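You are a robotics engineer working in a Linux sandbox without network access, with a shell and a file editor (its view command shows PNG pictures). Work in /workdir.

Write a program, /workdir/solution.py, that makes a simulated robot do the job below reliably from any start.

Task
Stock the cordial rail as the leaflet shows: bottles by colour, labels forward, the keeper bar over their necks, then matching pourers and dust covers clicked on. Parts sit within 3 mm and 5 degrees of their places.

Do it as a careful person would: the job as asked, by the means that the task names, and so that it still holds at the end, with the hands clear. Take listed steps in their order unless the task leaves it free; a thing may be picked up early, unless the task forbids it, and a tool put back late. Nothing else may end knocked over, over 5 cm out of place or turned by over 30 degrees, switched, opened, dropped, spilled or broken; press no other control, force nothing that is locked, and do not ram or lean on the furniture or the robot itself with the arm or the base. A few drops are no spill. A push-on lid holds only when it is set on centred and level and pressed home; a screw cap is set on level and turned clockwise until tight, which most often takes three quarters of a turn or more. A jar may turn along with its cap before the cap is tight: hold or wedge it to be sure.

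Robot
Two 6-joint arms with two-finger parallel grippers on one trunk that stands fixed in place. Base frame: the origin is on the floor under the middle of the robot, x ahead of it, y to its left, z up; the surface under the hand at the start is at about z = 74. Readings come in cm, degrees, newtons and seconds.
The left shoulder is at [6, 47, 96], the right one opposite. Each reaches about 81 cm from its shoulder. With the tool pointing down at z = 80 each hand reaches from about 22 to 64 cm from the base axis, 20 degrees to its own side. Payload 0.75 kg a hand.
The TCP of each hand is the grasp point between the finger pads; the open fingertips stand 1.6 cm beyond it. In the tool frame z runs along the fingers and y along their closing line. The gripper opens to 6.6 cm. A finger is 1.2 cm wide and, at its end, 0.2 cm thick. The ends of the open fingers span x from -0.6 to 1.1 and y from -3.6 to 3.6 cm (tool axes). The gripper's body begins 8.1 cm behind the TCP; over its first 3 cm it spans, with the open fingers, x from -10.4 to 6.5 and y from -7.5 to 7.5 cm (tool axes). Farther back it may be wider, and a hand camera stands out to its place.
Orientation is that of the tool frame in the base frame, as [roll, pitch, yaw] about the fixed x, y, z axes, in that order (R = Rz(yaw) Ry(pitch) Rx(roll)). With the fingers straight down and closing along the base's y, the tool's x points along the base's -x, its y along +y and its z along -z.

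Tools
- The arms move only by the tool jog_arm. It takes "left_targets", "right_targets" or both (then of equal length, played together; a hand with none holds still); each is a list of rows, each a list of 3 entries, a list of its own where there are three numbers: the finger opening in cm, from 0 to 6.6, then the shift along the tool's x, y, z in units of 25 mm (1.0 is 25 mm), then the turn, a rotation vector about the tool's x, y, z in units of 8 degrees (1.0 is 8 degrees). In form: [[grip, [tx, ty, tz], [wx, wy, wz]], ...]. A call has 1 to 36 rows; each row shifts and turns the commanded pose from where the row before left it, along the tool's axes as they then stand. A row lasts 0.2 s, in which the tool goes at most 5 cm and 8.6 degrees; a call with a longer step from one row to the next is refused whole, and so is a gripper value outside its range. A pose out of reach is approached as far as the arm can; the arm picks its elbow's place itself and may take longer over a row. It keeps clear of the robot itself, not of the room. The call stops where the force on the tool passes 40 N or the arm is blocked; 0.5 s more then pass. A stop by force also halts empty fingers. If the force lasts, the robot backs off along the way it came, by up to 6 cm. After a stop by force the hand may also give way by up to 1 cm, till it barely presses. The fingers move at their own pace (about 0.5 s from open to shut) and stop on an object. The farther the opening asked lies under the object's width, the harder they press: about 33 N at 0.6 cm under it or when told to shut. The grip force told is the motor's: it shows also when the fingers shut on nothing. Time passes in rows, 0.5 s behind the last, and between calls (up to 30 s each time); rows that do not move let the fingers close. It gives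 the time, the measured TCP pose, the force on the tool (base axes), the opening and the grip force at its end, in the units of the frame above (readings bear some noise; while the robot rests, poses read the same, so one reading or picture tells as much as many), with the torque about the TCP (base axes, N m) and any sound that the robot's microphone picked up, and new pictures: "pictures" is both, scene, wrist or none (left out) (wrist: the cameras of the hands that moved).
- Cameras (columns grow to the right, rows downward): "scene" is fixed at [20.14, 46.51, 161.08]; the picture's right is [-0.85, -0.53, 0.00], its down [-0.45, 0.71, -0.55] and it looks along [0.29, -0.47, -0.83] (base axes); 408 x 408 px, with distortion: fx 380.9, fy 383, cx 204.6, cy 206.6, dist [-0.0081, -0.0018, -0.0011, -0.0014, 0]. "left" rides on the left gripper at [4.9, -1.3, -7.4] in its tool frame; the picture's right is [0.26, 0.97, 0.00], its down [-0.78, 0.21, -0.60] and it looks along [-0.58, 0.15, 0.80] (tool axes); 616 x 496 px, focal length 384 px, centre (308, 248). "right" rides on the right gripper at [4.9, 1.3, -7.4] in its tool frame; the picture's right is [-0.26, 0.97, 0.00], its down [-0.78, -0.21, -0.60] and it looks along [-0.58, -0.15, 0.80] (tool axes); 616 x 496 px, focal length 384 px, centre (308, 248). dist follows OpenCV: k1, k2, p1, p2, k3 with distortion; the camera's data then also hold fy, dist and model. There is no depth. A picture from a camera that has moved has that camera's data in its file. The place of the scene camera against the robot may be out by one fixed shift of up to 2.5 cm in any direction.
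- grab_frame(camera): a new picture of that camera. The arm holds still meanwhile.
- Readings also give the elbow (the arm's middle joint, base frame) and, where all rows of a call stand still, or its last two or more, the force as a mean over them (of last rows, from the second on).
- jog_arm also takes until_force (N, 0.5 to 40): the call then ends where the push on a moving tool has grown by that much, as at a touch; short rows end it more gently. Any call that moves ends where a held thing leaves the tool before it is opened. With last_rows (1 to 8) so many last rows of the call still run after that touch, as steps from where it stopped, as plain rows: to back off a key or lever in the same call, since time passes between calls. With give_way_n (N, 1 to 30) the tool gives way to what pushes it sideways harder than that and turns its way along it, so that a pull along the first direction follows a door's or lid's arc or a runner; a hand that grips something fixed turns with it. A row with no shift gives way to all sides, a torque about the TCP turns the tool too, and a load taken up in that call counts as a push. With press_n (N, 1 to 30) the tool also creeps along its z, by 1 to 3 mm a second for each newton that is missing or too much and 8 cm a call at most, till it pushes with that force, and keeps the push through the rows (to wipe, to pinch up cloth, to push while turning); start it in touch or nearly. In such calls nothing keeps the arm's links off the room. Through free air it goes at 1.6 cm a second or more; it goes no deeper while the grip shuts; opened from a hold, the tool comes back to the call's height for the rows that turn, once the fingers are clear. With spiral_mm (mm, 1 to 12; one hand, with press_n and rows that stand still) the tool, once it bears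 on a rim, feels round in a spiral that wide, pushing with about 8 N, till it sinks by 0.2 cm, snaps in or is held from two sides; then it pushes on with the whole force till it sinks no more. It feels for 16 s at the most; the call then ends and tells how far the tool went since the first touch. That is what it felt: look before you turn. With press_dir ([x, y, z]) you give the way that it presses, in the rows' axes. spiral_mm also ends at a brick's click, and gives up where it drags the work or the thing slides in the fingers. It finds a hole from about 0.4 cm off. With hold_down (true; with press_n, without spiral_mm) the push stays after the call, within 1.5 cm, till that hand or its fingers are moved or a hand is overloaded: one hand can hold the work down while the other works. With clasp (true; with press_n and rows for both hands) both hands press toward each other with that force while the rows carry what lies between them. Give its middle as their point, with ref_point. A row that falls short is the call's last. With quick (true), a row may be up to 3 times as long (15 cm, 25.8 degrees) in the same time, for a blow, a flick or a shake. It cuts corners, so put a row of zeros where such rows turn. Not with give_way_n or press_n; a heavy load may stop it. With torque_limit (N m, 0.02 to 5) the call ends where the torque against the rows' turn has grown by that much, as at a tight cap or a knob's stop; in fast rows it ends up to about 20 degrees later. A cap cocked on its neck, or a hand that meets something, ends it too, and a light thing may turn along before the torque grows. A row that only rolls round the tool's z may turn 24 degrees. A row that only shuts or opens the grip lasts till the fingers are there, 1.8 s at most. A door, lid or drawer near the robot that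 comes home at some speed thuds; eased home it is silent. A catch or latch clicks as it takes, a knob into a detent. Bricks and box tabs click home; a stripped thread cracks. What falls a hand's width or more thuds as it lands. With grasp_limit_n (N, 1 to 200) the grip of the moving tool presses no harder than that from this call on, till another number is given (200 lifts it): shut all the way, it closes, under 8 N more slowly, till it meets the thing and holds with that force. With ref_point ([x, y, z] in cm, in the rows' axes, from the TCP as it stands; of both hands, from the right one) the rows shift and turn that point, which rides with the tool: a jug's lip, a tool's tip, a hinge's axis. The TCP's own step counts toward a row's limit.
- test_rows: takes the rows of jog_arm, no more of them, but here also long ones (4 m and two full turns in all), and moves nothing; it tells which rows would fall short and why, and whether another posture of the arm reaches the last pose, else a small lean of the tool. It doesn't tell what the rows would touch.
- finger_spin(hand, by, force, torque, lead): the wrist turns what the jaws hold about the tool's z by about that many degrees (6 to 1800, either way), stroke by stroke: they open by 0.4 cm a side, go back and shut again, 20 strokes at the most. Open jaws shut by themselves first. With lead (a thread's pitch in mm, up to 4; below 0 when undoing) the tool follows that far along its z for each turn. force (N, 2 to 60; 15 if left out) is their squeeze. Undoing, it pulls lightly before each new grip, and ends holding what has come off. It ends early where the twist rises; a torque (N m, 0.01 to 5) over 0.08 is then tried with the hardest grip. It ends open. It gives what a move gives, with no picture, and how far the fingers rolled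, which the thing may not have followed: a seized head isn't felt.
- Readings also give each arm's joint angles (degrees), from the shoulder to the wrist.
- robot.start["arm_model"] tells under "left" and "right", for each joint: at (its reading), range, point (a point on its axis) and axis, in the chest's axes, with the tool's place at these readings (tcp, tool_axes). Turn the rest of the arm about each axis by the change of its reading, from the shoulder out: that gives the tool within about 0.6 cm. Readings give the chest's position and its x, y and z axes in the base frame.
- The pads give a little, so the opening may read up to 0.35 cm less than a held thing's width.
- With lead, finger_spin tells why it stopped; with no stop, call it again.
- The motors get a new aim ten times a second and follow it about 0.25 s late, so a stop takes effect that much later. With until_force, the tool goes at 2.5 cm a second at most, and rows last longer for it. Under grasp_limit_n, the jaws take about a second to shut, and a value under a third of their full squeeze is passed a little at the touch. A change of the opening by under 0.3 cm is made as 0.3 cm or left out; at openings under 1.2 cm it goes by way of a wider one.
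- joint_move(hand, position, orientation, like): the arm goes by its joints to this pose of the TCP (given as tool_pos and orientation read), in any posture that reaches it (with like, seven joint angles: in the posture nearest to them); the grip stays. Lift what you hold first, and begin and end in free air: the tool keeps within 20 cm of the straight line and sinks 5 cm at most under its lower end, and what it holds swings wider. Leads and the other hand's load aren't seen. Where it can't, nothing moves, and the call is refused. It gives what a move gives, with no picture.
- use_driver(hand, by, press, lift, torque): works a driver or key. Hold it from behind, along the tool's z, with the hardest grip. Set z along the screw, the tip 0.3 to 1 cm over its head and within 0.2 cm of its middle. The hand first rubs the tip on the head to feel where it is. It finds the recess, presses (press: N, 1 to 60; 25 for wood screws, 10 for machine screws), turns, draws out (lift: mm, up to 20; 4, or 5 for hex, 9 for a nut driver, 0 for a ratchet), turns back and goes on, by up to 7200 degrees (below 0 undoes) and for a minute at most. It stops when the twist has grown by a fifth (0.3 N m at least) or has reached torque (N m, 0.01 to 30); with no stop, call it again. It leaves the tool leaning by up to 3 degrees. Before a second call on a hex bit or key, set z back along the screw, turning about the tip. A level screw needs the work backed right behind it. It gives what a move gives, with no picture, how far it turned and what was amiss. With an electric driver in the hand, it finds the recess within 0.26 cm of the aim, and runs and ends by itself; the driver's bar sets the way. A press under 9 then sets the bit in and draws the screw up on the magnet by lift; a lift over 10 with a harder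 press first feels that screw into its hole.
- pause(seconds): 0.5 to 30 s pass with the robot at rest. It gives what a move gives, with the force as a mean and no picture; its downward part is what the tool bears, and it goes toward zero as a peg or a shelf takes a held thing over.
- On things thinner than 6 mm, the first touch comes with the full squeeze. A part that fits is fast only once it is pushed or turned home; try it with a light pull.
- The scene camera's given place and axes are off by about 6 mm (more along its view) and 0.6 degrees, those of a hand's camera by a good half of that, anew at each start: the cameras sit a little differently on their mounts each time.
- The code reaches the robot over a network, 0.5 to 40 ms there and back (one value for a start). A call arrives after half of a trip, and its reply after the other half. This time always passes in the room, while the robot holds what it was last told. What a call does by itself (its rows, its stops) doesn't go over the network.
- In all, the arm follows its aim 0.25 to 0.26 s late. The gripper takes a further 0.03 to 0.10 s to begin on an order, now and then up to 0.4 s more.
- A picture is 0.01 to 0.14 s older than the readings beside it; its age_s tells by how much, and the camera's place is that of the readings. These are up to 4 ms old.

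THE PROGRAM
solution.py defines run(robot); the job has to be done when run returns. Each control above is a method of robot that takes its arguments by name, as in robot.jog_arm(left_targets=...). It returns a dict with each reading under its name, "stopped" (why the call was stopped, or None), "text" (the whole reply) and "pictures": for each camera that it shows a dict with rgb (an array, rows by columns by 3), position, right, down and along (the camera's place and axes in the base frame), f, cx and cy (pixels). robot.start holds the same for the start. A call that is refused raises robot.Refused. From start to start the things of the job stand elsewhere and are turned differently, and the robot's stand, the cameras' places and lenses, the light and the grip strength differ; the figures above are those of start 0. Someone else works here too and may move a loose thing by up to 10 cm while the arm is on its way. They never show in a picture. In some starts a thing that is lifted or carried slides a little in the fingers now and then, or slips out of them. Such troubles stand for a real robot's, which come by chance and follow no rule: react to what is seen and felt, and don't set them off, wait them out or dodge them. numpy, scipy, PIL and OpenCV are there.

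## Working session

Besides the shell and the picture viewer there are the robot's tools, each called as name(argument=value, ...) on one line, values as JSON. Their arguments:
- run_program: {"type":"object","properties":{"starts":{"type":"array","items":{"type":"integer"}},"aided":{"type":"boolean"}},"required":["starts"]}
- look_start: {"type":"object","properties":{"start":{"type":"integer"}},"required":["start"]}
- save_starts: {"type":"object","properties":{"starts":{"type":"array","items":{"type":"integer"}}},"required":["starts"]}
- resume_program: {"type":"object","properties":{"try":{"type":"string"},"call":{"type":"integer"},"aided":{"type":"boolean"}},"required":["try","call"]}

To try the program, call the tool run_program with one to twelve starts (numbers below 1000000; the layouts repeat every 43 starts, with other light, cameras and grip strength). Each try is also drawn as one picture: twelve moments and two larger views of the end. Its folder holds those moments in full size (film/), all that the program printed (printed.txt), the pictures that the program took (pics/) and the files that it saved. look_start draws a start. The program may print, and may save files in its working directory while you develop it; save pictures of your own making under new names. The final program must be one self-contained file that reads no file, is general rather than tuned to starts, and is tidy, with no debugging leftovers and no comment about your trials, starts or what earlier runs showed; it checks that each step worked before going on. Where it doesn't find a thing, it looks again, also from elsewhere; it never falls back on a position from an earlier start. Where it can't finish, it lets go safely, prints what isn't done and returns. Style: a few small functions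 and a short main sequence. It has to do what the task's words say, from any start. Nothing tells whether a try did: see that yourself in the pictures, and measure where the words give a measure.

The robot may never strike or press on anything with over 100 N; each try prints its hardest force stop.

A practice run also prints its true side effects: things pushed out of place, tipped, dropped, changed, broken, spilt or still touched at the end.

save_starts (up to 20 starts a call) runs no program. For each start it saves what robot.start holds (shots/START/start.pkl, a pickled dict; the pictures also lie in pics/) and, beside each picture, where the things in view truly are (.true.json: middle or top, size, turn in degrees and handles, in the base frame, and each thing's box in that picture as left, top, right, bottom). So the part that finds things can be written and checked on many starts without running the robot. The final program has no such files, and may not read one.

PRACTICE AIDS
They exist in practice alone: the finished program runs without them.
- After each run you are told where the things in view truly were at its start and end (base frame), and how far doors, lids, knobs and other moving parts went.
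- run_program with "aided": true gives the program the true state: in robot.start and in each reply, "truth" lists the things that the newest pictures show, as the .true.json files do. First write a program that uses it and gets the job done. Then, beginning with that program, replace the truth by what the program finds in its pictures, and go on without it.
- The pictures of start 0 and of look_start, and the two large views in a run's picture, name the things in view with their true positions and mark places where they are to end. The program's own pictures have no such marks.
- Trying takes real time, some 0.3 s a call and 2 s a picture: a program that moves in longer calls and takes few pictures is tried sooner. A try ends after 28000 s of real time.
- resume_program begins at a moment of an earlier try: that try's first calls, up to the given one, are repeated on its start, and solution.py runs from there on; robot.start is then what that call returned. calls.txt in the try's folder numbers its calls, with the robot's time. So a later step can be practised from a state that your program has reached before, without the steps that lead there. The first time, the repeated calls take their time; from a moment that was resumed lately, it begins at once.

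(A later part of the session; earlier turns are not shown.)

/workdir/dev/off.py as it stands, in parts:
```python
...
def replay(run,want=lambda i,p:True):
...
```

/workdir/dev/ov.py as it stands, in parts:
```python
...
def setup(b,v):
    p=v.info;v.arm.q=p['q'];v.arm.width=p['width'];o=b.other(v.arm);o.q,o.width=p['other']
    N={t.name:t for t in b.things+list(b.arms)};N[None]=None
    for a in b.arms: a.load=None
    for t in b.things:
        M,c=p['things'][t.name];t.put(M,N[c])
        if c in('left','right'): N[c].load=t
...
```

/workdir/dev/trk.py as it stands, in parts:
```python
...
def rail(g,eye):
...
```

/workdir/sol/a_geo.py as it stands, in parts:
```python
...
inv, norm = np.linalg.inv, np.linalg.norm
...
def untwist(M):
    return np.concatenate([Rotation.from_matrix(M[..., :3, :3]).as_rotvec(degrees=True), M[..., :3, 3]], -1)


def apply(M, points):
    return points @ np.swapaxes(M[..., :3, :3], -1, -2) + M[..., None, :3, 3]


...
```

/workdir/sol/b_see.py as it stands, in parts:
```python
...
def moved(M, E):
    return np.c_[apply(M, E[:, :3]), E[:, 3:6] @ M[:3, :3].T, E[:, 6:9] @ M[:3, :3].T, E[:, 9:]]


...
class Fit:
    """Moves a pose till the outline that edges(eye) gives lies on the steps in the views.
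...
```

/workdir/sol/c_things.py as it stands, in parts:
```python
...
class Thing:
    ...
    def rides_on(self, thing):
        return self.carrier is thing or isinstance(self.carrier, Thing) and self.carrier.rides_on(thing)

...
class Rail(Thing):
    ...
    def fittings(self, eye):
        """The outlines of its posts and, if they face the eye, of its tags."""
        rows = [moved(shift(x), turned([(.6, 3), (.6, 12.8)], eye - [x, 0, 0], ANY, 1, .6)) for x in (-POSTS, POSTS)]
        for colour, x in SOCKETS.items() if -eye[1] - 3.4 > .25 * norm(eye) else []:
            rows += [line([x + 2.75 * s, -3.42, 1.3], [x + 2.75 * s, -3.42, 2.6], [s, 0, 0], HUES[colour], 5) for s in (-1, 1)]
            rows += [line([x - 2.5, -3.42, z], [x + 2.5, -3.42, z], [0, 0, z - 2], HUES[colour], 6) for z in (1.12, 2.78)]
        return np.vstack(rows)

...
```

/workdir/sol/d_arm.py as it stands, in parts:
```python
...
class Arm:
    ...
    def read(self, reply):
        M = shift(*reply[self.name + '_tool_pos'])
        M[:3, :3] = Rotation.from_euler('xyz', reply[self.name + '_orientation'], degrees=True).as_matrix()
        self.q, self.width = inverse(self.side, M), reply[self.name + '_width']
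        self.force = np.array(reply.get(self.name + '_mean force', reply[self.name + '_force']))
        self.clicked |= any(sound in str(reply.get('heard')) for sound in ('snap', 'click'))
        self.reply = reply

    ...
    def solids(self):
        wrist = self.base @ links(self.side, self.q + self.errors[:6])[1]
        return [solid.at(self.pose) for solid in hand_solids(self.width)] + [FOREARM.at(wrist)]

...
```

```bash
cd /workdir; cat dev/mk.sh dev/trace.py dev/wrap.py dev/t_full.py dev/lg.sh dev/off.py dev/ov.py dev/log.py
```

```text
#!/bin/bash
cd /workdir; cat sol/[a-y]_*.py dev/log.py "$@" dev/wrap.py > solution.py; python3 -m py_compile solution.py
_best=_Bench.best_fit
def best_fit(s,thing,views,guesses,spread,reach,frame=None,loose=False):
    p=thing.pose;f=_best(s,thing,views,guesses,spread,reach,frame,loose)
    if TAG[0]!='explore' and (not loose or f and (p is None or norm((f.pose-p)[:3,3])>.5)):
        if f is None:
            g=Fit(views,thing.edges,guesses[0],spread,reach,s.solids(thing),frame);note('  fit',thing.name,'NONE',g.count,round(g.share,2),'pic',len(PICS)-1)
        else: note('  fit',thing.name,f.count,round(f.share,2),*(('turn',untwist(f.pose@inv(p))[:3],'move',(f.pose-p)[:3,3]) if p is not None else ('NEW',f.pose[:3,3])),'pic',len(PICS)-1)
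    return f
_Bench.best_fit=best_fit
def seatinfo(s):
    t=s.load
    return '' if not t or t.base.pose is None or norm(t.miss[3:])>6 else f'seat {untwist(t.pose@inv(t.base.pose@t.seat))[:3]} {(t.pose-t.base.pose@t.seat)[:3,3]}'
def traced(name):
    f=getattr(Arm,name)
    def g(s,*a,**k):
        n=len(CALLS);p=s.pose;r=f(s,*a,**k)
        note('    ',s.name,name,len(CALLS)-n,'moved',(s.pose-p)[:3,3],'F',s.force.round(),'w',s.width,'miss',untwist(s.pose@inv(s.goal))[:3],(s.pose-s.goal)[:3,3],seatinfo(s));return r
    setattr(Arm,name,g)
for n in('line_up','slide','sink','press','grip','wiggle'): traced(n)
_fit_rail=_Bench.fit_rail
def fit_rail(s,views,pose,spread,reach):
    f=_fit_rail(s,views,pose,spread,reach);note('  anchor',*((f.count,round(f.share,2),untwist(inv(pose)@f.pose)) if f else ('NONE',)),'cam',views[0].camera[:3,3]);return f
_Bench.fit_rail=fit_rail
def desc(pose,G):
    M=pose@G;return f'tilt {np.degrees(np.arccos(-M[2,2])):.0f} cam {"over" if M[2,0]>0 else "under"} at {G[:3,3]}'
_route=Planner.route
def route(s):
    c=time.process_time();r=_route(s);t=s.thing
    note('ROUTE',t.name,round(r.cost,1),r.arm.name,'w',round(r.grasp.width,2),round(r.grasp.opening,2),round(r.grasp.release,2),desc(t.pose,r.grasp.pose),'->',desc(t.base.pose@r.take.seat,r.take.pose)+' PASSED' if r.take is not None else desc(t.base.pose@r.grasp.seat,r.grasp.pose) if r.cost<DETOUR else 'DETOUR','cpu',round(time.process_time()-c,1));return r
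Planner.route=route
import functools
def staged(f,snapped=False):
    @functools.wraps(f)
    def g(*a,**k):
        b=STATE['b'];old=TAG[0];TAG[0]=f.__name__
        t=next((x for x in a if isinstance(x,Thing)),None) or next((x.load for x in b.arms if x.load),None)
        try: r=f(*a,**k)
        except Failed as e:
            note('FAIL',f.__name__,e);raise
        finally: TAG[0]=old
        note('DONE',f.__name__,show(t) if t else '',*(['miss',t.miss] if f.__name__=='check_seat' else []),'t',round(time.time()-STATE['t0']))
        if f.__name__=='explore':
            for t in b.things: note('  ',show(t))
        if snapped: snap(f.__name__)
        return r
    return g
for n in('pick','hand_over','put_down','carry','aim','insert','fasten','release','check_seat','recover'): globals()[n]=staged(globals()[n],n in('pick','hand_over','aim','check_seat','recover','fasten'))
_Bench.explore=Bench.explore=staged(_Bench.explore,True)
_Bench.locate=staged(_Bench.locate)
_run=run

def run(robot):
    import traceback
    out=sys.stdout;sys.stdout=open('out.txt','w',buffering=1);STATE['t0']=t0=time.time();c0=time.process_time()
    try: main(Spy(robot))
    except Exception as e:
        traceback.print_exc(file=sys.stdout);print('ERR',repr(e)[:200],file=out)
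    note('real',round(time.time()-t0),'cpu',round(time.process_time()-c0),'pics',len(PICS));dump()
    sys.stdout.close();sys.stdout=out
    L=open('out.txt').read().splitlines();print('\n'.join(l[:150] for l in L if ' FAIL' in l or 'MOVED' in l)[:900]);print('\n'.join(L[-2:]))
def main(robot):
    _run(robot)
    for t in STATE['b'].things: note('END',show(t))
#!/bin/bash
# lg.sh run from to [v]: log lines between two call numbers
awk -v a=$2 -v b=$3 -F'[][]' '/^\[/{n=$2} n>=a&&n<=b' /workdir/runs/$1/out.txt | grep -v 'SNAP\|^seat:\|DONE recover\|DONE release' | if [ "$4" = v ]; then cat; elif [ "$4" = q ]; then grep -v '^\[[0-9]*\]   '; else grep -v '^\[[0-9]*\]      ' | awk '!(/ fit /&&/move \[ ?-?0\.(0[0-9]?)? +-?0\.(0[0-9]?)? +-?0\.(0[0-9]?)? *\]/)'; fi | sed 's/  */ /g; s/\[ /[/g; s/ \]/]/g' | cut -c1-${W:-190}
import glob,pickle,sys,os
sys.path.insert(0,'/workdir/dev')
for f in sorted(glob.glob('/workdir/sol/[a-y]_*.py')): exec(compile(open(f).read(),f,'exec'))
from common import sheet,truth,start
np.set_printoptions(precision=2,suppress=True,linewidth=200)
class Rob: start=start(0)
def load(run):
    d=pickle.load(open(glob.glob(f'/workdir/runs/{run}/log.pkl')[0],'rb'));A={h:Arm(Rob,h) for h in('left','right')};V=[]
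    for a,e in zip(A.values(),d['errors']): a.set_errors(e)
    for p in d['pics']:
        a=A[p['h']];a.q=p['q'];a.width=p['width'];rgb=p['rgb'] if p['rgb'].ndim==3 else cv2.imdecode(p['rgb'],1);v=View(a,rgb);v.rgb=rgb;v.tag=p['tag'];v.truth=p.get('truth');v.info=p;V.append(v)
    return d,V
def gauge(d,V):
    t=V[-1].truth['cordial rail'];M=shift(*t['centre'][:2],74)@turn(2,t['yaw']);R=d['rail']
    if R[:3,0]@M[:3,0]<0: M=M@turn(2,180)
    return shift(*(R[:3,3]-M[:3,3]))
def crop(v,P,half,size,draw=None):
    u=project(inv(v.camera),np.array([P]))[0];h=half*384/norm(v.camera[:3,3]-P);s=size/2/h
    A=np.array([[-s,0,size/2+s*u[0]],[0,-s,size/2+s*u[1]]]);im=cv2.warpAffine(v.rgb,A,(size,size),flags=cv2.INTER_CUBIC)
    for pts,col in draw or []:
        for p in pts@A[:,:2].T+A[:,2]: cv2.circle(im,(int(p[0]*16),int(p[1]*16)),16,col,-1,cv2.LINE_AA,4)
    return im
def replay(run,want=lambda i,p:True):
    p=glob.glob(f'/workdir/runs/{run}')[0];d=pickle.load(open(p+'/log.pkl','rb'));b=Bench(Rob);V=[]
    for a,e in zip(b.arms,d['errors']): a.set_errors(e)
    files=sorted((f for f in glob.glob(p+'/pics/*.png') if not os.path.basename(f).startswith('000')),key=lambda f:int(os.path.basename(f).split('_')[0]))
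    files=files[len(files)-len(d['pics']):]
    for i,(f,p) in enumerate(zip(files,d['pics'])):
        if not want(i,p): V.append(None);continue
        a=getattr(b,p['h']);a.q=p['q'];a.width=p['width'];o=b.other(a);o.q,o.width=p['other'];rgb=cv2.imread(f)[:,:,::-1].copy()
        v=View(a,rgb,o.solids());v.rgb=rgb;v.tag=p['tag'];v.truth=p['truth'];v.info=p;V.append(v)
    return b,d,V
def overlay(v,things,img=None):
    im=(v.rgb if img is None else img).copy()
    for t in things:
        M=inv(v.camera)@t.pose;E=t.edges(inv(M)[:3,3]);E=E[v.sees(apply(t.pose,E[:,:3]))]
        for p in project(M,E[:,:3]): cv2.circle(im,(int(p[0]*16),int(p[1]*16)),12,(255,0,255),-1,cv2.LINE_AA,4)
    return im[::-1,::-1].copy()
# usage: ov.py run [indices...]  -> /tmp/ov.png with overlays of the believed poses at each picture
exec(open('/workdir/dev/off.py').read())
def setup(b,v):
    p=v.info;v.arm.q=p['q'];v.arm.width=p['width'];o=b.other(v.arm);o.q,o.width=p['other']
    N={t.name:t for t in b.things+list(b.arms)};N[None]=None
    for a in b.arms: a.load=None
    for t in b.things:
        M,c=p['things'][t.name];t.put(M,N[c])
        if c in('left','right'): N[c].load=t
def final(run):
    b,d,V=replay(run);N={t.name:t for t in b.things+list(b.arms)};N[None]=None;b.limits=LIMITS
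    for a in b.arms: a.read(d['calls'][-1][2]);a.opening=a.width
    for t in b.things:
        M,c=d['things'][t.name];t.put(M,N[c])
        if c in('left','right'): N[c].load=t
    return b,d,V
if __name__=='__main__':
    idx=[int(i) for i in sys.argv[2:] if i!='raw'];b,d,V=replay(sys.argv[1],lambda i,p:i in idx);ims=[]
    for i in idx:
        v=V[i];setup(b,v);ims.append(overlay(v,[] if 'raw' in sys.argv else [t for t in b.things if t.pose is not None and (inv(v.camera)@t.pose)[2,3]>1]))
    sheet(ims,min(len(ims),2 if len(ims)<5 else 3),'/tmp/ov.png',[f'{i} {V[i].tag}' for i in idx])


# ---- development logging
import pickle,time,sys
np.set_printoptions(precision=2,suppress=True,linewidth=220)
TRUTH={};PICS=[];CALLS=[];STATE={};TAG=['']
def note(*a): print(f'[{len(CALLS)+STATE.get("n",0)}]',*a)
class Spy:
    def __init__(s,r): s.r=r;s.start=r.start;s.Refused=r.Refused;s.keep(r.start)
    def keep(s,rep):
        for t in rep.get('truth') or []:
            o=TRUTH.get(t['name'])
            if o and norm(np.array(o['centre'])-t['centre'])>1.5 and not any(a.load for a in STATE['b'].arms): note('MOVED',t['name'],o['centre'],t['centre'],o['yaw'],t['yaw'],t['tilt'],[a.pose[:3,3] for a in STATE['b'].arms])
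            TRUTH[t['name']]=t
    def __getattr__(s,n):
        def f(**k):
            rep=getattr(s.r,n)(**k);s.keep(rep)
            CALLS.append((n,k,{a:b for a,b in rep.items() if a not in('pictures','truth')}))
            if n=='grab_frame':
                b=STATE['b'];arm=getattr(b,k['camera'])
                PICS.append(dict(h=arm.name,q=arm.q,width=arm.width,call=len(CALLS),tag=TAG[0],truth=dict(TRUTH),other=(b.other(arm).q,b.other(arm).width),things={t.name:(t.pose,t.carrier and t.carrier.name) for t in b.things}))
            else:
                snd=[f'{a}: {v}' for a,v in rep.items() if ('sound' in a or 'heard' in a) and v]
                if rep.get('stopped') or snd: note('!!',rep.get('stopped'),snd)
            return rep
        return f
_Bench=Bench
def Bench(robot):
    b=STATE['b']=_Bench(robot);return b
def dump():
    b=STATE['b'];pickle.dump(dict(pics=PICS,calls=CALLS,errors=[a.errors for a in b.arms],things={t.name:(t.pose,t.carrier and t.carrier.name) for t in b.things}),open('log.pkl','wb'))
def snap(name):
    b=STATE['b'];note('SNAP',name)
    pickle.dump(dict(arms=[(a.errors,a.opening,a.play,a.aim,a.load and a.load.name) for a in b.arms],more=[(a.hold,a.goal,a.trim,a.band) for a in b.arms],things={t.name:(t.local,t.carrier and t.carrier.name) for t in b.things},seats={t.name:t.seat for t in b.things},truth=dict(TRUTH),n=len(CALLS)+STATE.get('n',0)),open(f'snap_{len(CALLS)+STATE.get("n",0)}.pkl','wb'))
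def restore(b,path):
    d=pickle.load(open(path,'rb'));N={t.name:t for t in b.things+list(b.arms)};N[None]=None
    for a,(e,o,p,aim,l) in zip(b.arms,d['arms']): a.set_errors(e);a.opening,a.load=o,N[l]
    for n,(l,c) in d['things'].items(): N[n].local,N[n].carrier=l,N[c]
    for n,m in d.get('seats',{}).items(): N[n].seat=m
    for a,x in zip(b.arms,d['arms']): a.rest(x[2])
    for a,x,y in zip(b.arms,d['arms'],d.get('more',[])): a.hold,a.goal,a.trim,a.band=y;a.aim=x[3]
    TRUTH.update(d['truth']);STATE['n']=d['n']
FR=dict(green='apple',red='cherry',yellow='lemon',blue='blueberry')
def tname(t): return {'rail':'cordial rail','board':'pourer board'}.get(t.name) or (FR[t.colour]+' cordial bottle' if isinstance(t,Bottle) else t.name)
def tr(t):
    x=TRUTH.get(tname(t));return x and (x['centre'],x['yaw'],x['tilt'])
def show(t):
    if t.pose is None: return f'{t.name} None truth {tr(t)}'
    c=apply(t.pose,(t.points.min(0)+t.points.max(0))[None]/2)[0]
    return f'{t.name} {c} yaw {np.degrees(np.arctan2(t.pose[1,0],t.pose[0,0])):.1f} tilt {np.degrees(np.arccos(min(1,t.pose[2,2]))):.1f} truth {tr(t)}'
```

```bash
cd /workdir; cat /tmp/u1.py; echo ------; cat /tmp/u2.py; echo -----; cat /tmp/u3.py; ls runs | tail -8; dev/lg.sh 036_start24 0 2000 q | head -70
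```

```text
exec(open('/workdir/dev/ov.py').read().split("if __name__")[0])
FR=dict(green='apple',red='cherry',yellow='lemon',blue='blueberry')
def strip(v,t,pose,b):
    a,z=np.meshgrid(np.radians(np.arange(-100,100,.75)),np.arange(10.2,-.2,-.075))
    n=np.stack([np.sin(a),-np.cos(a),0*a],-1).reshape(-1,3);P=apply(pose,2.41*n+z.reshape(-1,1)*UP);eye=v.camera[:3,3]
    ok=v.sees(P,b.solids(t))&(((eye-P)*(n@pose[:3,:3].T)).sum(1)>.15*norm(eye-P,axis=1))
    im=sample(v.rgb.astype(np.float32),project(inv(v.camera),P));im[~ok]=0
    im=np.nan_to_num(im).reshape(*a.shape,3).astype(np.uint8)
    for d in(-62.6,0,62.6): im[::6,int((d+100)/.75)]=(255,0,255)
    return im,ok.mean()
ims=[];lab=[]
for run,idx in(('036_start24',[26,27,41,42,54,55,56,57,64,65,98,99]),('036_start13',[26,27,38,39,55,56])):
    b,d,V=replay(run)
    for i in idx:
        v=V[i];setup(b,v)
        for t in b.bottles:
            if t.pose is None or t.carrier in b.arms: continue
            tr=v.truth[FR[t.colour]+' cordial bottle'];pose=shift(*t.pose[:3,3])@turn(2,tr['yaw']+.3)
            im,s=strip(v,t,pose,b)
            if s>.3 and len(ims)<30: ims.append(im);lab.append(f'{run[-2:]} {i} {t.colour}')
    del V
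sheet(ims,5,'/tmp/ov.png',lab)
------
exec(open('/workdir/dev/ov.py').read().split("if __name__")[0])
FR=dict(green='apple',red='cherry',yellow='lemon',blue='blueberry')
rows=[]
for run in('036_start24','036_start13','036_start0'):
    b,d,V=replay(run,lambda i,p:p['tag'] in('locate','check_seat'))
    for v in V:
        if v is None: continue
        setup(b,v)
        dy={'24':.3,'13':.3,'t0':.3}[run[-2:]]
        for t in b.bottles:
            if t.pose is None or t.carrier in b.arms or (v.arm is b.right and run[-2:]=='13'): continue
            tr=v.truth[FR[t.colour]+' cordial bottle'];pose=shift(*t.pose[:3,3])@turn(2,tr['yaw']+dy)
            if norm(pose[:2,3]-tr['centre'][:2])>1.3: continue
            bl=b.solids(t)
            def body(eye):
                E=t.edges(eye);return E[~((abs(E[:,5])>.9)&(E[:,9:]==CREAM[t.colour]).all(1))]
            f=Fit([v],body,pose,[.3,.3,.001,.3,.3,.2],7,bl)
            if f.count<70 or f.share<.6: continue
            pose=f.pose;eye=(inv(pose)@v.camera)[:3,3]
            for s in(-1,1):
                a,z=np.meshgrid(np.radians(s*np.arange(48,74,.5)),np.linspace(3.6,6.8,17))
                n=np.stack([np.sin(a),-np.cos(a),0*a],-1).reshape(-1,3);X=2.41*n+z.reshape(-1,1)*UP;P=apply(pose,X)
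                ok=v.sees(P,bl).reshape(a.shape).all(1)
                view=np.degrees(np.arctan2(eye[0],-eye[1]));off=wrap(view-s*61)*s
                if ok.sum()<8 or abs(off)>62: continue
                prof=np.median((sample(v.image,project(inv(v.camera),P))@CREAM[t.colour]).reshape(a.shape)[ok],0)
                hi,lo=prof[8:14].mean(),prof[-10:].mean();k=np.arange(len(prof))
                if hi-lo<15: continue
                e=48+.5*(8+np.clip((prof[8:]-lo)/(hi-lo),0,1).sum()-.5)
                rows.append((s,off,e,list(SOCKETS).index(t.colour),norm(eye),f.count,f.bias,np.degrees(np.arctan2(eye[2]-5,norm(eye[:2])))))
    del V
R=np.array(rows);np.save('/tmp/R.npy',R)
for s in(-1,1):
    for lo in range(-60,60,20):
        m=(R[:,0]==s)&(R[:,1]>=lo)&(R[:,1]<lo+20)
        if m.any(): print(s,lo,m.sum(),np.median(R[m,2]).round(1),R[m,2].std().round(1),np.sort(R[m,2]).round(0)[:18])
-----
exec(open('/workdir/dev/ov.py').read().split("if __name__")[0])
FR=dict(green='apple',red='cherry',yellow='lemon',blue='blueberry')
ims=[]
for run,off in(('036_start24',[0,.22,.1]),('036_start0',[.27,-.27,.05])):
    b,d,V=replay(run,lambda i,p:p['tag'] in('aim',) and i<62)
    for i,v in enumerate(V):
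        if v is None: continue
        setup(b,v);t=b.left.load
        if not isinstance(t,Bottle): continue
        f=b.fit_rail([v],b.rail.pose,[.5,.5,1,.4,.4,.3],16)
        if not f: continue
        v.fix=b.rail.pose@inv(f.pose)
        tr=v.truth[FR[t.colour]+' cordial bottle'];pose=t.pose.copy();pose[:3,3]=np.array(tr['centre'])+off-7*pose[:3,2];pose[2,3]=tr['centre'][2]-7+.1
        bl=b.solids(t);out=[]
        for z0,sel in((.4,lambda E:(E[:,2]<1)&(abs(E[:,5])<.5)),(9.4,lambda E:(E[:,2]>9)&(abs(E[:,5])<.5))):
            g=Fit([v],lambda eye:(lambda E:E[sel(E)])(turned([(2.3,.4),(2.3,9.4)],eye,HUES[t.colour],80)),pose,[.01,.01,.01,.05,.05,1],11,bl);out+=[g.count,round(g.share,2),round(z0+(inv(pose)@g.pose)[2,3],2)]
        g=Fit([v],lambda eye:(lambda E:E[abs(E[:,5])>.5])(turned([(2.3,.4),(2.3,9.4)],eye,HUES[t.colour],80)),pose,[.5,.5,.01,.3,.3,.01],11,bl);dist=norm(v.camera[:3,3]-pose[:3,3]-5*UP)
        print(run,i,t.colour,out,'r',round(2.3+g.bias*dist/384,2),g.count,round(g.share,2),'elev',round(np.degrees(np.arcsin((v.camera[2,3]-pose[2,3]-5)/dist))))
        if len(ims)<8:
            M=inv(v.camera)@g.pose;E=turned([(2.3,.4),(2.3,9.4)],inv(M)[:3,3],ANY,40,1)
            ims.append(crop(v,pose[:3,3]+6*UP,8,400,[(project(M,E[:,:3]),(255,0,255))]))
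sheet(ims,4,'/tmp/ov.png',['']*8)
031_start0
032_start0
033_start0
034_start0
035_start0
036_start0
036_start13
036_start24
[57] DONE explore t 164
[61] DONE locate green bottle [39.36 36.04 81.96] yaw -86.7 tilt 0.2 truth ([39.4, 35.8, 81.8], -86.0, 0) t 192
[61] ROUTE green bottle 0.6 left w 2.0 3.6 3.6 tilt 17 cam under at [-0.12 0.08 13.6] -> tilt 18 cam under at [-0.12 0.08 13.6] cpu 0.3
[79] DONE pick green bottle [39.43 36.06 96.36] yaw -86.6 tilt 0.4 truth ([39.5, 35.9, 96.2], -86.0, 0) t 228
[95] DONE carry green bottle [56.58 17. 85.91] yaw -177.9 tilt 0.5 truth ([56.6, 16.7, 85.8], -177.0, 1) t 257
[103] FAIL aim the rail is not where it was
[109] ROUTE green bottle 0.4 left w 2.0 0.0 3.6 tilt 18 cam under at [-0.09 0.06 13.65] -> tilt 18 cam under at [-0.09 0.06 13.65] cpu 0.1
[126] DONE carry green bottle [56.47 16.9 86.02] yaw -178.2 tilt 0.7 truth ([56.5, 16.6, 85.9], -177.0, 1) t 330
[135] FAIL aim the rail is not where it was
[141] ROUTE green bottle 0.4 left w 2.0 0.0 3.6 tilt 18 cam under at [-0.09 0.06 13.65] -> tilt 18 cam under at [-0.09 0.06 13.65] cpu 0.1
[158] DONE carry green bottle [56.46 17.12 86.16] yaw -178.1 tilt 0.8 truth ([56.5, 16.9, 86.0], -177.0, 1) t 415
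[172] DONE aim green bottle [56.48 17.15 84.51] yaw -178.0 tilt 0.1 truth ([56.6, 16.9, 84.6], -176.0, 0) t 448
[185] DONE insert green bottle [56.53 16.97 81.68] yaw -178.0 tilt 0.3 truth ([56.6, 16.8, 81.8], -175.0, 1) t 463
[196] FAIL check_seat the green bottle does not sit right
[201] DONE locate red bottle [48.93 28.38 81.9] yaw -87.1 tilt 0.2 truth ([49.0, 28.1, 81.8], -86.0, 0) t 493
[201] ROUTE red bottle 0.3 left w 2.0 3.6 3.6 tilt 10 cam under at [-0.17 0.12 13.6] -> tilt 9 cam under at [-0.17 0.12 13.6] cpu 0.2
[221] DONE pick red bottle [48.99 28.33 96.54] yaw -86.8 tilt 0.3 truth ([49.0, 28.1, 96.1], -86.0, 1) t 520
[237] DONE carry red bottle [50.23 16.78 85.81] yaw -177.9 tilt 0.6 truth ([50.2, 16.6, 85.4], -177.0, 1) t 549
[246] FAIL aim the rail is not where it was
[246] ROUTE red bottle 0.2 left w 2.0 0.0 3.6 tilt 10 cam under at [-0.18 0.13 13.6] -> tilt 9 cam under at [-0.18 0.13 13.6] cpu 0.1
[263] DONE carry red bottle [50.22 16.79 85.85] yaw -177.7 tilt 0.9 truth ([50.2, 16.6, 85.4], -177.0, 1) t 618
[275] DONE aim red bottle [50.31 16.97 84.36] yaw -177.7 tilt 0.1 truth ([50.4, 16.8, 84.3], -174.0, 1) t 645
[287] DONE insert red bottle [50.4 16.78 81.88] yaw -178.1 tilt 0.2 truth ([50.4, 16.6, 81.8], -174.0, 1) t 656
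[298] DONE check_seat red bottle [50.39 16.78 81.87] yaw -177.9 tilt 0.3 truth ([50.3, 16.6, 81.8], -174.0, 0) miss [0.2 -0.22 -0.21 -0.09 0.17 -0.03] t 672
[302] DONE locate yellow bottle [48.39 36.71 81.91] yaw -83.2 tilt 0.4 truth ([48.4, 36.5, 81.8], -86.0, 0) t 683
[302] ROUTE yellow bottle 0.2 left w 2.0 3.6 3.6 tilt 4 cam under at [-0.21 0.16 13.6] -> tilt 4 cam under at [-0.21 0.16 13.6] cpu 0.2
[320] DONE pick yellow bottle [48.36 36.68 96.51] yaw -83.5 tilt 0.3 truth ([48.5, 36.6, 96.3], -86.0, 0) t 711
[334] DONE carry yellow bottle [44.23 16.52 85.69] yaw -178.0 tilt 0.3 truth ([44.3, 16.3, 85.5], 180.0, 1) t 732
[350] DONE aim yellow bottle [44.05 16.72 84.46] yaw -177.8 tilt 0.2 truth ([44.1, 16.5, 84.6], -174.0, 0) t 776
[363] DONE insert yellow bottle [44.1 16.64 81.63] yaw -177.8 tilt 0.3 truth ([44.1, 16.4, 81.8], -174.0, 0) t 787
[374] FAIL check_seat the yellow bottle does not sit right
[378] DONE locate yellow bottle [43.95 16.74 81.92] yaw -176.3 tilt 0.6 truth ([44.0, 16.5, 81.8], -174.0, 0) t 812
[378] ROUTE yellow bottle 0.2 left w 2.0 3.6 3.6 tilt 5 cam under at [-0.2 0.16 13.6] -> tilt 5 cam under at [-0.2 0.16 13.6] cpu 0.4
[396] !! stopped in row 2 (left hand): the held thing left the tool; the commanded pose is now the measured one []
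[396] FAIL pick the left arm stopped: stopped in row 2 (left hand): the held thing left the tool; the commanded pose is now the measured one
[425] DONE locate yellow bottle [44.07 16.64 81.89] yaw -179.8 tilt 0.3 truth ([44.1, 16.4, 81.8], -178.0, 0) t 907
[425] ROUTE yellow bottle 0.2 left w 2.0 3.6 3.6 tilt 6 cam under at [-0.19 0.15 13.6] -> tilt 6 cam under at [-0.19 0.15 13.6] cpu 0.4
[443] DONE pick yellow bottle [43.97 16.59 96.38] yaw 179.7 tilt 0.8 truth ([44.1, 16.3, 96.3], -179.0, 1) t 932
[457] DONE carry yellow bottle [43.95 16.66 86.08] yaw -177.8 tilt 0.5 truth ([44.1, 16.4, 85.9], -177.0, 2) t 945
[463] FAIL aim the yellow bottle has slid in the fingers
[480] DONE put_down yellow bottle [41.61 4.5 80.93] yaw 145.7 tilt 0.1 truth ([41.4, 4.3, 81.0], 115.0, 0) t 989
[486] DONE locate blue bottle [39.99 27.64 81.87] yaw -85.5 tilt 0.3 truth ([40.0, 27.5, 81.8], -86.0, 0) t 1002
[486] ROUTE blue bottle 0.2 left w 2.0 3.6 3.6 tilt 2 cam under at [-0.22 0.18 13.6] -> tilt 2 cam under at [-0.22 0.18 13.6] cpu 0.2
[504] DONE pick blue bottle [39.97 27.78 96.42] yaw -85.3 tilt 0.5 truth ([40.1, 27.6, 96.2], -86.0, 1) t 1029
[518] DONE carry blue bottle [37.85 16.32 85.42] yaw -177.6 tilt 0.2 truth ([37.9, 16.1, 85.3], -178.0, 1) t 1047
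[550] DONE aim blue bottle [37.89 16.37 84.44] yaw -177.9 tilt 0.2 truth ([38.1, 16.0, 84.1], 145.0, 1) t 1147
[561] DONE insert blue bottle [37.82 16.36 82.16] yaw -177.9 tilt 0.3 truth ([38.0, 16.1, 81.8], 145.0, 0) t 1160
[572] DONE check_seat blue bottle [37.94 16.31 81.92] yaw -176.7 tilt 0.7 truth ([38.0, 16.1, 81.8], 145.0, 0) miss [0.6 -0.36 1.05 -0.01 0.19 0.02] t 1175
[576] DONE locate green bottle [56.51 17.17 82.03] yaw -175.6 tilt 0.6 truth ([56.5, 16.8, 81.8], -175.0, 0) t 1186
[576] ROUTE green bottle 0.8 left w 2.0 3.6 3.6 tilt 20 cam under at [-0.1 0.06 13.59] -> tilt 21 cam under at [-0.1 0.06 13.59] cpu 0.2
[594] DONE pick green bottle [56.49 17.1 96.8] yaw -175.8 tilt 0.2 truth ([56.6, 16.9, 96.7], -175.0, 0) t 1217
[608] DONE carry green bottle [56.45 17.01 86.12] yaw -178.1 tilt 0.6 truth ([56.5, 16.7, 86.0], -177.0, 1) t 1236
[616] DONE aim green bottle [56.45 17.2 84.37] yaw -177.7 tilt 0.1 truth ([56.6, 17.0, 84.5], -180.0, 2) t 1262
[629] DONE insert green bottle [56.6 17.02 81.74] yaw -177.8 tilt 0.4 truth ([56.6, 16.9, 81.9], -179.0, 1) t 1275
[640] DONE check_seat green bottle [56.61 17. 81.76] yaw -177.8 tilt 0.4 truth ([56.5, 16.8, 81.8], -179.0, 0) miss [0.3 0.18 -0.14 -0.16 0.21 -0.14] t 1291
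[644] DONE locate yellow bottle [41.42 4.55 81.03] yaw 70.6 tilt 0.2 truth ([41.4, 4.3, 81.0], 115.0, 0) t 1302
[644] ROUTE yellow bottle 0.5 left w 2.0 3.6 3.6 tilt 10 cam over at [0.37 0.1 13.49] -> tilt 11 cam over at [0.37 0.1 13.49] cpu 0.2
[664] DONE pick yellow bottle [41.18 4.52 95.81] yaw 70.1 tilt 0.2 truth ([41.1, 4.4, 93.8], 117.0, 1) t 1328
[679] DONE carry yellow bottle [44.02 16.66 85.54] yaw -177.9 tilt 0.1 truth ([44.1, 16.4, 83.5], -130.0, 1) t 1355
[685] FAIL aim the yellow bottle has slid in the fingers
[685] ROUTE yellow bottle 0.5 left w 2.0 0.0 3.6 tilt 11 cam over at [0.06 0.3 13.71] -> tilt 8 cam over at [0.06 0.3 13.71] cpu 0.1
[700] DONE carry yellow bottle [44.1 16.5 85.87] yaw -177.8 tilt 0.7 truth ([44.0, 16.4, 84.2], -9.0, 1) t 1422
[708] FAIL aim the yellow bottle has slid in the fingers
[708] ROUTE yellow bottle 0.6 left w 2.0 0.0 3.6 tilt 8 cam over at [-0.28 0.33 13.79] -> tilt 8 cam over at [-0.28 0.33 13.79] cpu 0.1
[723] DONE carry yellow bottle [43.94 16.66 85.66] yaw -177.8 tilt 0.5 truth ([44.1, 16.4, 84.1], 17.0, 1) t 1480
[731] FAIL aim the yellow bottle has slid in the fingers
[750] DONE put_down yellow bottle [42.54 4.53 82.45] yaw 38.7 tilt 1.1 truth ([42.1, 4.8, 81.0], -143.0, 0) t 1548
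[758] DONE locate yellow bottle [42.15 4.98 81.07] yaw -144.8 tilt 0.0 truth ([42.1, 4.8, 81.0], -143.0, 0) t 1574
[758] ROUTE yellow bottle 0.4 left w 2.0 3.6 3.6 tilt 10 cam under at [-0.07 0.19 13.6] -> tilt 10 cam under at [-0.07 0.19 13.6] cpu 0.4
[774] DONE pick yellow bottle [42.26 5.09 96.35] yaw -144.3 tilt 0.5 truth ([42.3, 4.9, 96.3], -142.0, 1) t 1598
```

```bash
cd /workdir; python3 /tmp/u1.py; python3 -c "
import cv2;print(cv2.imread('/tmp/ov.png').shape)"
```

```text
(834, 1335, 3)
```

View /tmp/ov.png

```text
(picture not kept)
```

```bash
cd /workdir; cat > /tmp/a1.py <<'E'
exec(open('/workdir/dev/ov.py').read().split("if __name__")[0])
for run in('036_start24','036_start0'):
    b,d,V=replay(run,lambda i,p:p['tag'] in('aim','check_seat') and i<110)
    for i,v in enumerate(V):
        if v is None: continue
        setup(b,v);self=b
        stock = [(inv(self.rail.pose) @ thing.pose, thing) for thing in self.things if thing.rides_on(self.rail)]
        def edges(eye):
            return np.vstack([self.rail.edges(eye), self.rail.fittings(eye)] + [moved(M, thing.edges(apply(inv(M), eye[None])[0])) for M, thing in stock])
        f=Fit([v],edges,b.rail.pose,[.5,.5,1,.4,.4,.3],16,b.solids(b.rail))
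        eye=(inv(b.rail.pose)@v.camera)[:3,3]
        if f.count<70 or f.share<.55: print(run,i,v.tag,len(stock),f.count,round(f.share,2),eye.round(),untwist(inv(b.rail.pose)@f.pose))
E
python3 /tmp/a1.py; grep -h "sink" runs/036_*/out.txt | awk '$4>5' | sed 's/  */ /g' | cut -c1-170 | head -30
```

```text
036_start24 32 aim 0 25 0.64 [ 8.  7. 16.] [ 0.24 -0.1   0.07  0.08  0.08  0.06]
036_start24 35 aim 0 28 0.67 [10.  9. 17.] [0.13 0.01 0.11 0.1  0.08 0.  ]
036_start24 48 aim 0 29 0.63 [15.  9. 17.] [ 0.02 -0.01 -0.13  0.08  0.03 -0.03]
036_start24 53 aim 0 43 0.69 [17.  9. 19.] [ 0.11 -0.03 -0.01  0.08  0.03  0.  ]
036_start24 64 check_seat 2 139 0.51 [ -1. -16.  14.] [ 0.52 -0.03 -0.1   0.07 -0.02  0.04]
036_start24 91 aim 1 46 0.69 [28.  6. 20.] [-0.06 -0.14  0.34 -0.01 -0.05 -0.08]
036_start24 92 aim 1 42 0.65 [28.  6. 19.] [-0.06 -0.11  0.38  0.02 -0.05 -0.04]
036_start24 97 aim 1 43 0.68 [28.  6. 20.] [-0.22 -0.1   0.45  0.06 -0.07 -0.02]
036_start24 104 aim 2 65 0.82 [10. 12. 19.] [-0.1   0.15  0.18  0.23  0.05  0.09]
[100] left sink 11 moved [-0.48 0.05 -9.14] F [ 1. -0. -0.] w 2.05 miss [ 0.05 -0.24 0.15] [-0.17 0.03 0.26] seat [ 0.05 -0.24 0.15] [-0.11 0.04 3.86]
[123] left sink 13 moved [ 0.07 -0.12 -2.66] F [ 2. -2. 5.] w 2.01 miss [-0.02 -0.25 -0.22] [ 0.09 -0.1 0.32] seat [-0.02 -0.25 -0.22] [ 0.15 -0.1 -0.24]
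[169] left sink 9 moved [-0.15 -0.29 -6.83] F [ 1. 0. -0.] w 1.98 miss [-0.79 -0.55 0.29] [ 0.07 -0.18 0.92] 
[183] left sink 11 moved [-0.23 0.07 -9.11] F [ 1. -0. -1.] w 1.98 miss [-0.2 -0.4 0.09] [-0.12 -0.08 0.41] seat [-0.2 -0.4 0.09] [-0.02 -0.13 4.02]
[210] left sink 13 moved [ 0. -0.07 -2.85] F [-0. 0. 5.] w 1.98 miss [ 0.16 -0.12 -0.27] [ 0.06 -0.05 0.29] seat [ 0.16 -0.12 -0.27] [ 0.09 -0.02 -0.27]
[264] left sink 11 moved [-0.29 -0.3 -8.93] F [ 1. -1. -1.] w 1.98 miss [-0.4 -0.41 -0.18] [-0.08 -0.18 0.4 ] seat [-0.4 -0.41 -0.18] [ 0.01 -0.28 4. ]
[290] left sink 12 moved [ 0.06 -0.17 -2.62] F [ 2. -2. 5.] w 1.98 miss [ 0.2 -0.19 0.14] [ 0.02 -0.21 0.2 ] seat [ 0.2 -0.19 0.14] [ 0.07 -0.16 -0.13]
[337] left sink 11 moved [-0.25 0.01 -9.43] F [ 1. -1. -0.] w 1.98 miss [-0.39 -0. 0.32] [-0.09 -0.05 0.2 ] seat [-0.39 -0. 0.32] [-0.09 -0.15 3.8 ]
[363] left sink 14 moved [ 0.05 -0.22 -2.63] F [ 3. -3. 6.] w 1.98 miss [-0.46 -0.4 -0.08] [ 0.05 -0.19 0.62] seat [-0.46 -0.4 -0.08] [ 0.14 -0.3 -0.18]
[415] right sink 7 moved [-0.11 0.14 -1.04] F [-1. 2. 10.] w 3.72 miss [ 0.19 -0.7 0.19] [-0.1 0.22 0.66] seat [ 0.19 -0.7 0.19] [-0.09 0.23 1.56]
[502] right sink 8 moved [-0.17 0.01 -1.8 ] F [1. 0. 2.] w 2.58 miss [-0.02 0.24 0.44] [-0.19 0.07 0.05] seat [-0.02 0.24 0.44] [-0.21 0.07 0.25]
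[576] left sink 8 moved [-0.09 -0.13 -1.75] F [-5. 4. 5.] w 2.58 miss [-0.17 -0.11 -0.13] [-0.08 -0.12 0.15] seat [-0.17 -0.11 -0.13] [-0.08 -0.13 0.35]
[650] left sink 8 moved [-0.02 -0.12 -1.92] F [-4. 4. 4.] w 2.58 miss [ 0.17 -0.25 0.02] [-0.09 -0.13 0.09] seat [ 0.17 -0.25 0.02] [-0.08 -0.12 0.29]
[725] left sink 8 moved [ 0.01 -0.02 -1.82] F [-5. 3. 3.] w 2.58 miss [-0.08 -0.1 -0.31] [ 0.02 -0.06 0.08] seat [-0.08 -0.1 -0.31] [ 0.02 -0.06 0.28]
[798] right sink 15 moved [-0.05 0.14 -3.57] F [-5. -4. 2.] w 1.1 miss [0.18 0.07 0.06] [-0.01 0.19 0.04] seat [0.18 0.07 0.06] [-0.01 0.19 0.24]
[902] left sink 15 moved [-0.12 -0.09 -3.65] F [ 2. -1. 3.] w 1.1 miss [-0.2 0.14 -0.08] [-0.09 0.02 -0.03] seat [-0.2 0.14 -0.08] [-0.1 0. 0.17]
[997] left sink 15 moved [-0.09 -0.11 -3.54] F [1. 1. 2.] w 1.1 miss [ 0.25 -0.12 -0.18] [-0.04 -0.14 0.05] seat [ 0.25 -0.12 -0.18] [-0.03 -0.12 0.25]
[1056] right sink 15 moved [-0.1 0.08 -3.42] F [-1. -1. 2.] w 1.18 miss [ 0.06 -0.21 0.42] [-0.13 0.09 0.16] seat [ 0.06 -0.21 0.42] [-0.12 0.1 0.37]
[95] left sink 11 moved [-0.27 -0.18 -8.83] F [ 0. -1. -1.] w 2.03 miss [-0.25 -0.33 0.09] [-0.02 -0.02 0.63] seat [-0.25 -0.33 0.09] [ 0.05 -0.08 4.23]
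[123] left sink 9 moved [-0.09 -0.35 -7.17] F [ 3. -3. -0.] w 2.03 miss [-0.15 -0.65 -0.28] [ 0. -0.18 0.97] 
[146] left sink 11 moved [-0.29 0.12 -9.48] F [ 1. 0. -1.] w 2.03 miss [-0.21 -0.41 0.15] [-0.11 -0.09 0.39] seat [-0.21 -0.41 0.15] [-0.02 -0.14 3.99]
[166] left sink 6 moved [-0.05 -0.28 -0.89] F [ 0. -1. 7.] w 2.03 miss [-0.15 -0.38 -0.35] [-0. -0.18 0.48] 
[240] left sink 11 moved [-0.4 -0.01 -9.81] F [ 1. -1. -1.] w 2.06 miss [ 0.05 0.16 -0.14] [-0.11 -0.01 -0.07] seat [ 0.05 0.16 -0.14] [-0.15 0. 3.53]
[272] left sink 11 moved [-0.34 -0.21 -9.05] F [ 1. -0. -0.] w 2.06 miss [-0.31 -0.04 -0.13] [-0.12 -0.2 0.51] seat [-0.31 -0.04 -0.13] [-0.11 -0.27 4.11]
[335] left sink 11 moved [-0.33 0.22 -9.32] F [ 1. -0. -0.] w 2.03 miss [ 0.13 -0.31 -0.37] [-0.13 0.13 0.35] seat [ 0.13 -0.31 -0.37] [-0.06 0.16 3.95]
[364] left sink 11 moved [-0.27 -0.31 -9.66] F [1. 0. 0.] w 2.03 miss [-0.13 -0.09 0.28] [-0.01 -0.19 0.51] seat [-0.13 -0.09 0.28] [ 0.02 -0.23 4.11]
[409] left sink 13 moved [-0.06 -0.28 -2.47] F [ 4. -3. 9.] w 2.03 miss [-0.37 -0.03 -0.15] [ 0.02 -0.24 0.66] seat [-0.37 -0.03 -0.15] [ 0.03 -0.33 0.09]
[485] left sink 11 moved [-0.28 -0.48 -9.45] F [ 0. -0. 0.] w 2.06 miss [ 0.02 -0.34 -0.28] [-0.14 -0.13 0.53] seat [ 0.02 -0.34 -0.28] [-0.06 -0.13 4.13]
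[510] left sink 11 moved [-0.27 -0.06 -9.63] F [ 2. -0. -1.] w 2.06 miss [-0.02 -0.23 0.12] [-0.16 -0. 0.37] seat [-0.02 -0.23 0.12] [-0.11 -0.01 3.97]
[574] left sink 11 moved [-0.4 -0.2 -9.32] F [ 1. 0. -2.] w 1.96 miss [-0.21 -0.26 0.11] [-0.08 -0.03 0.19] seat [-0.21 -0.26 0.11] [-0.02 -0.08 3.79]
```

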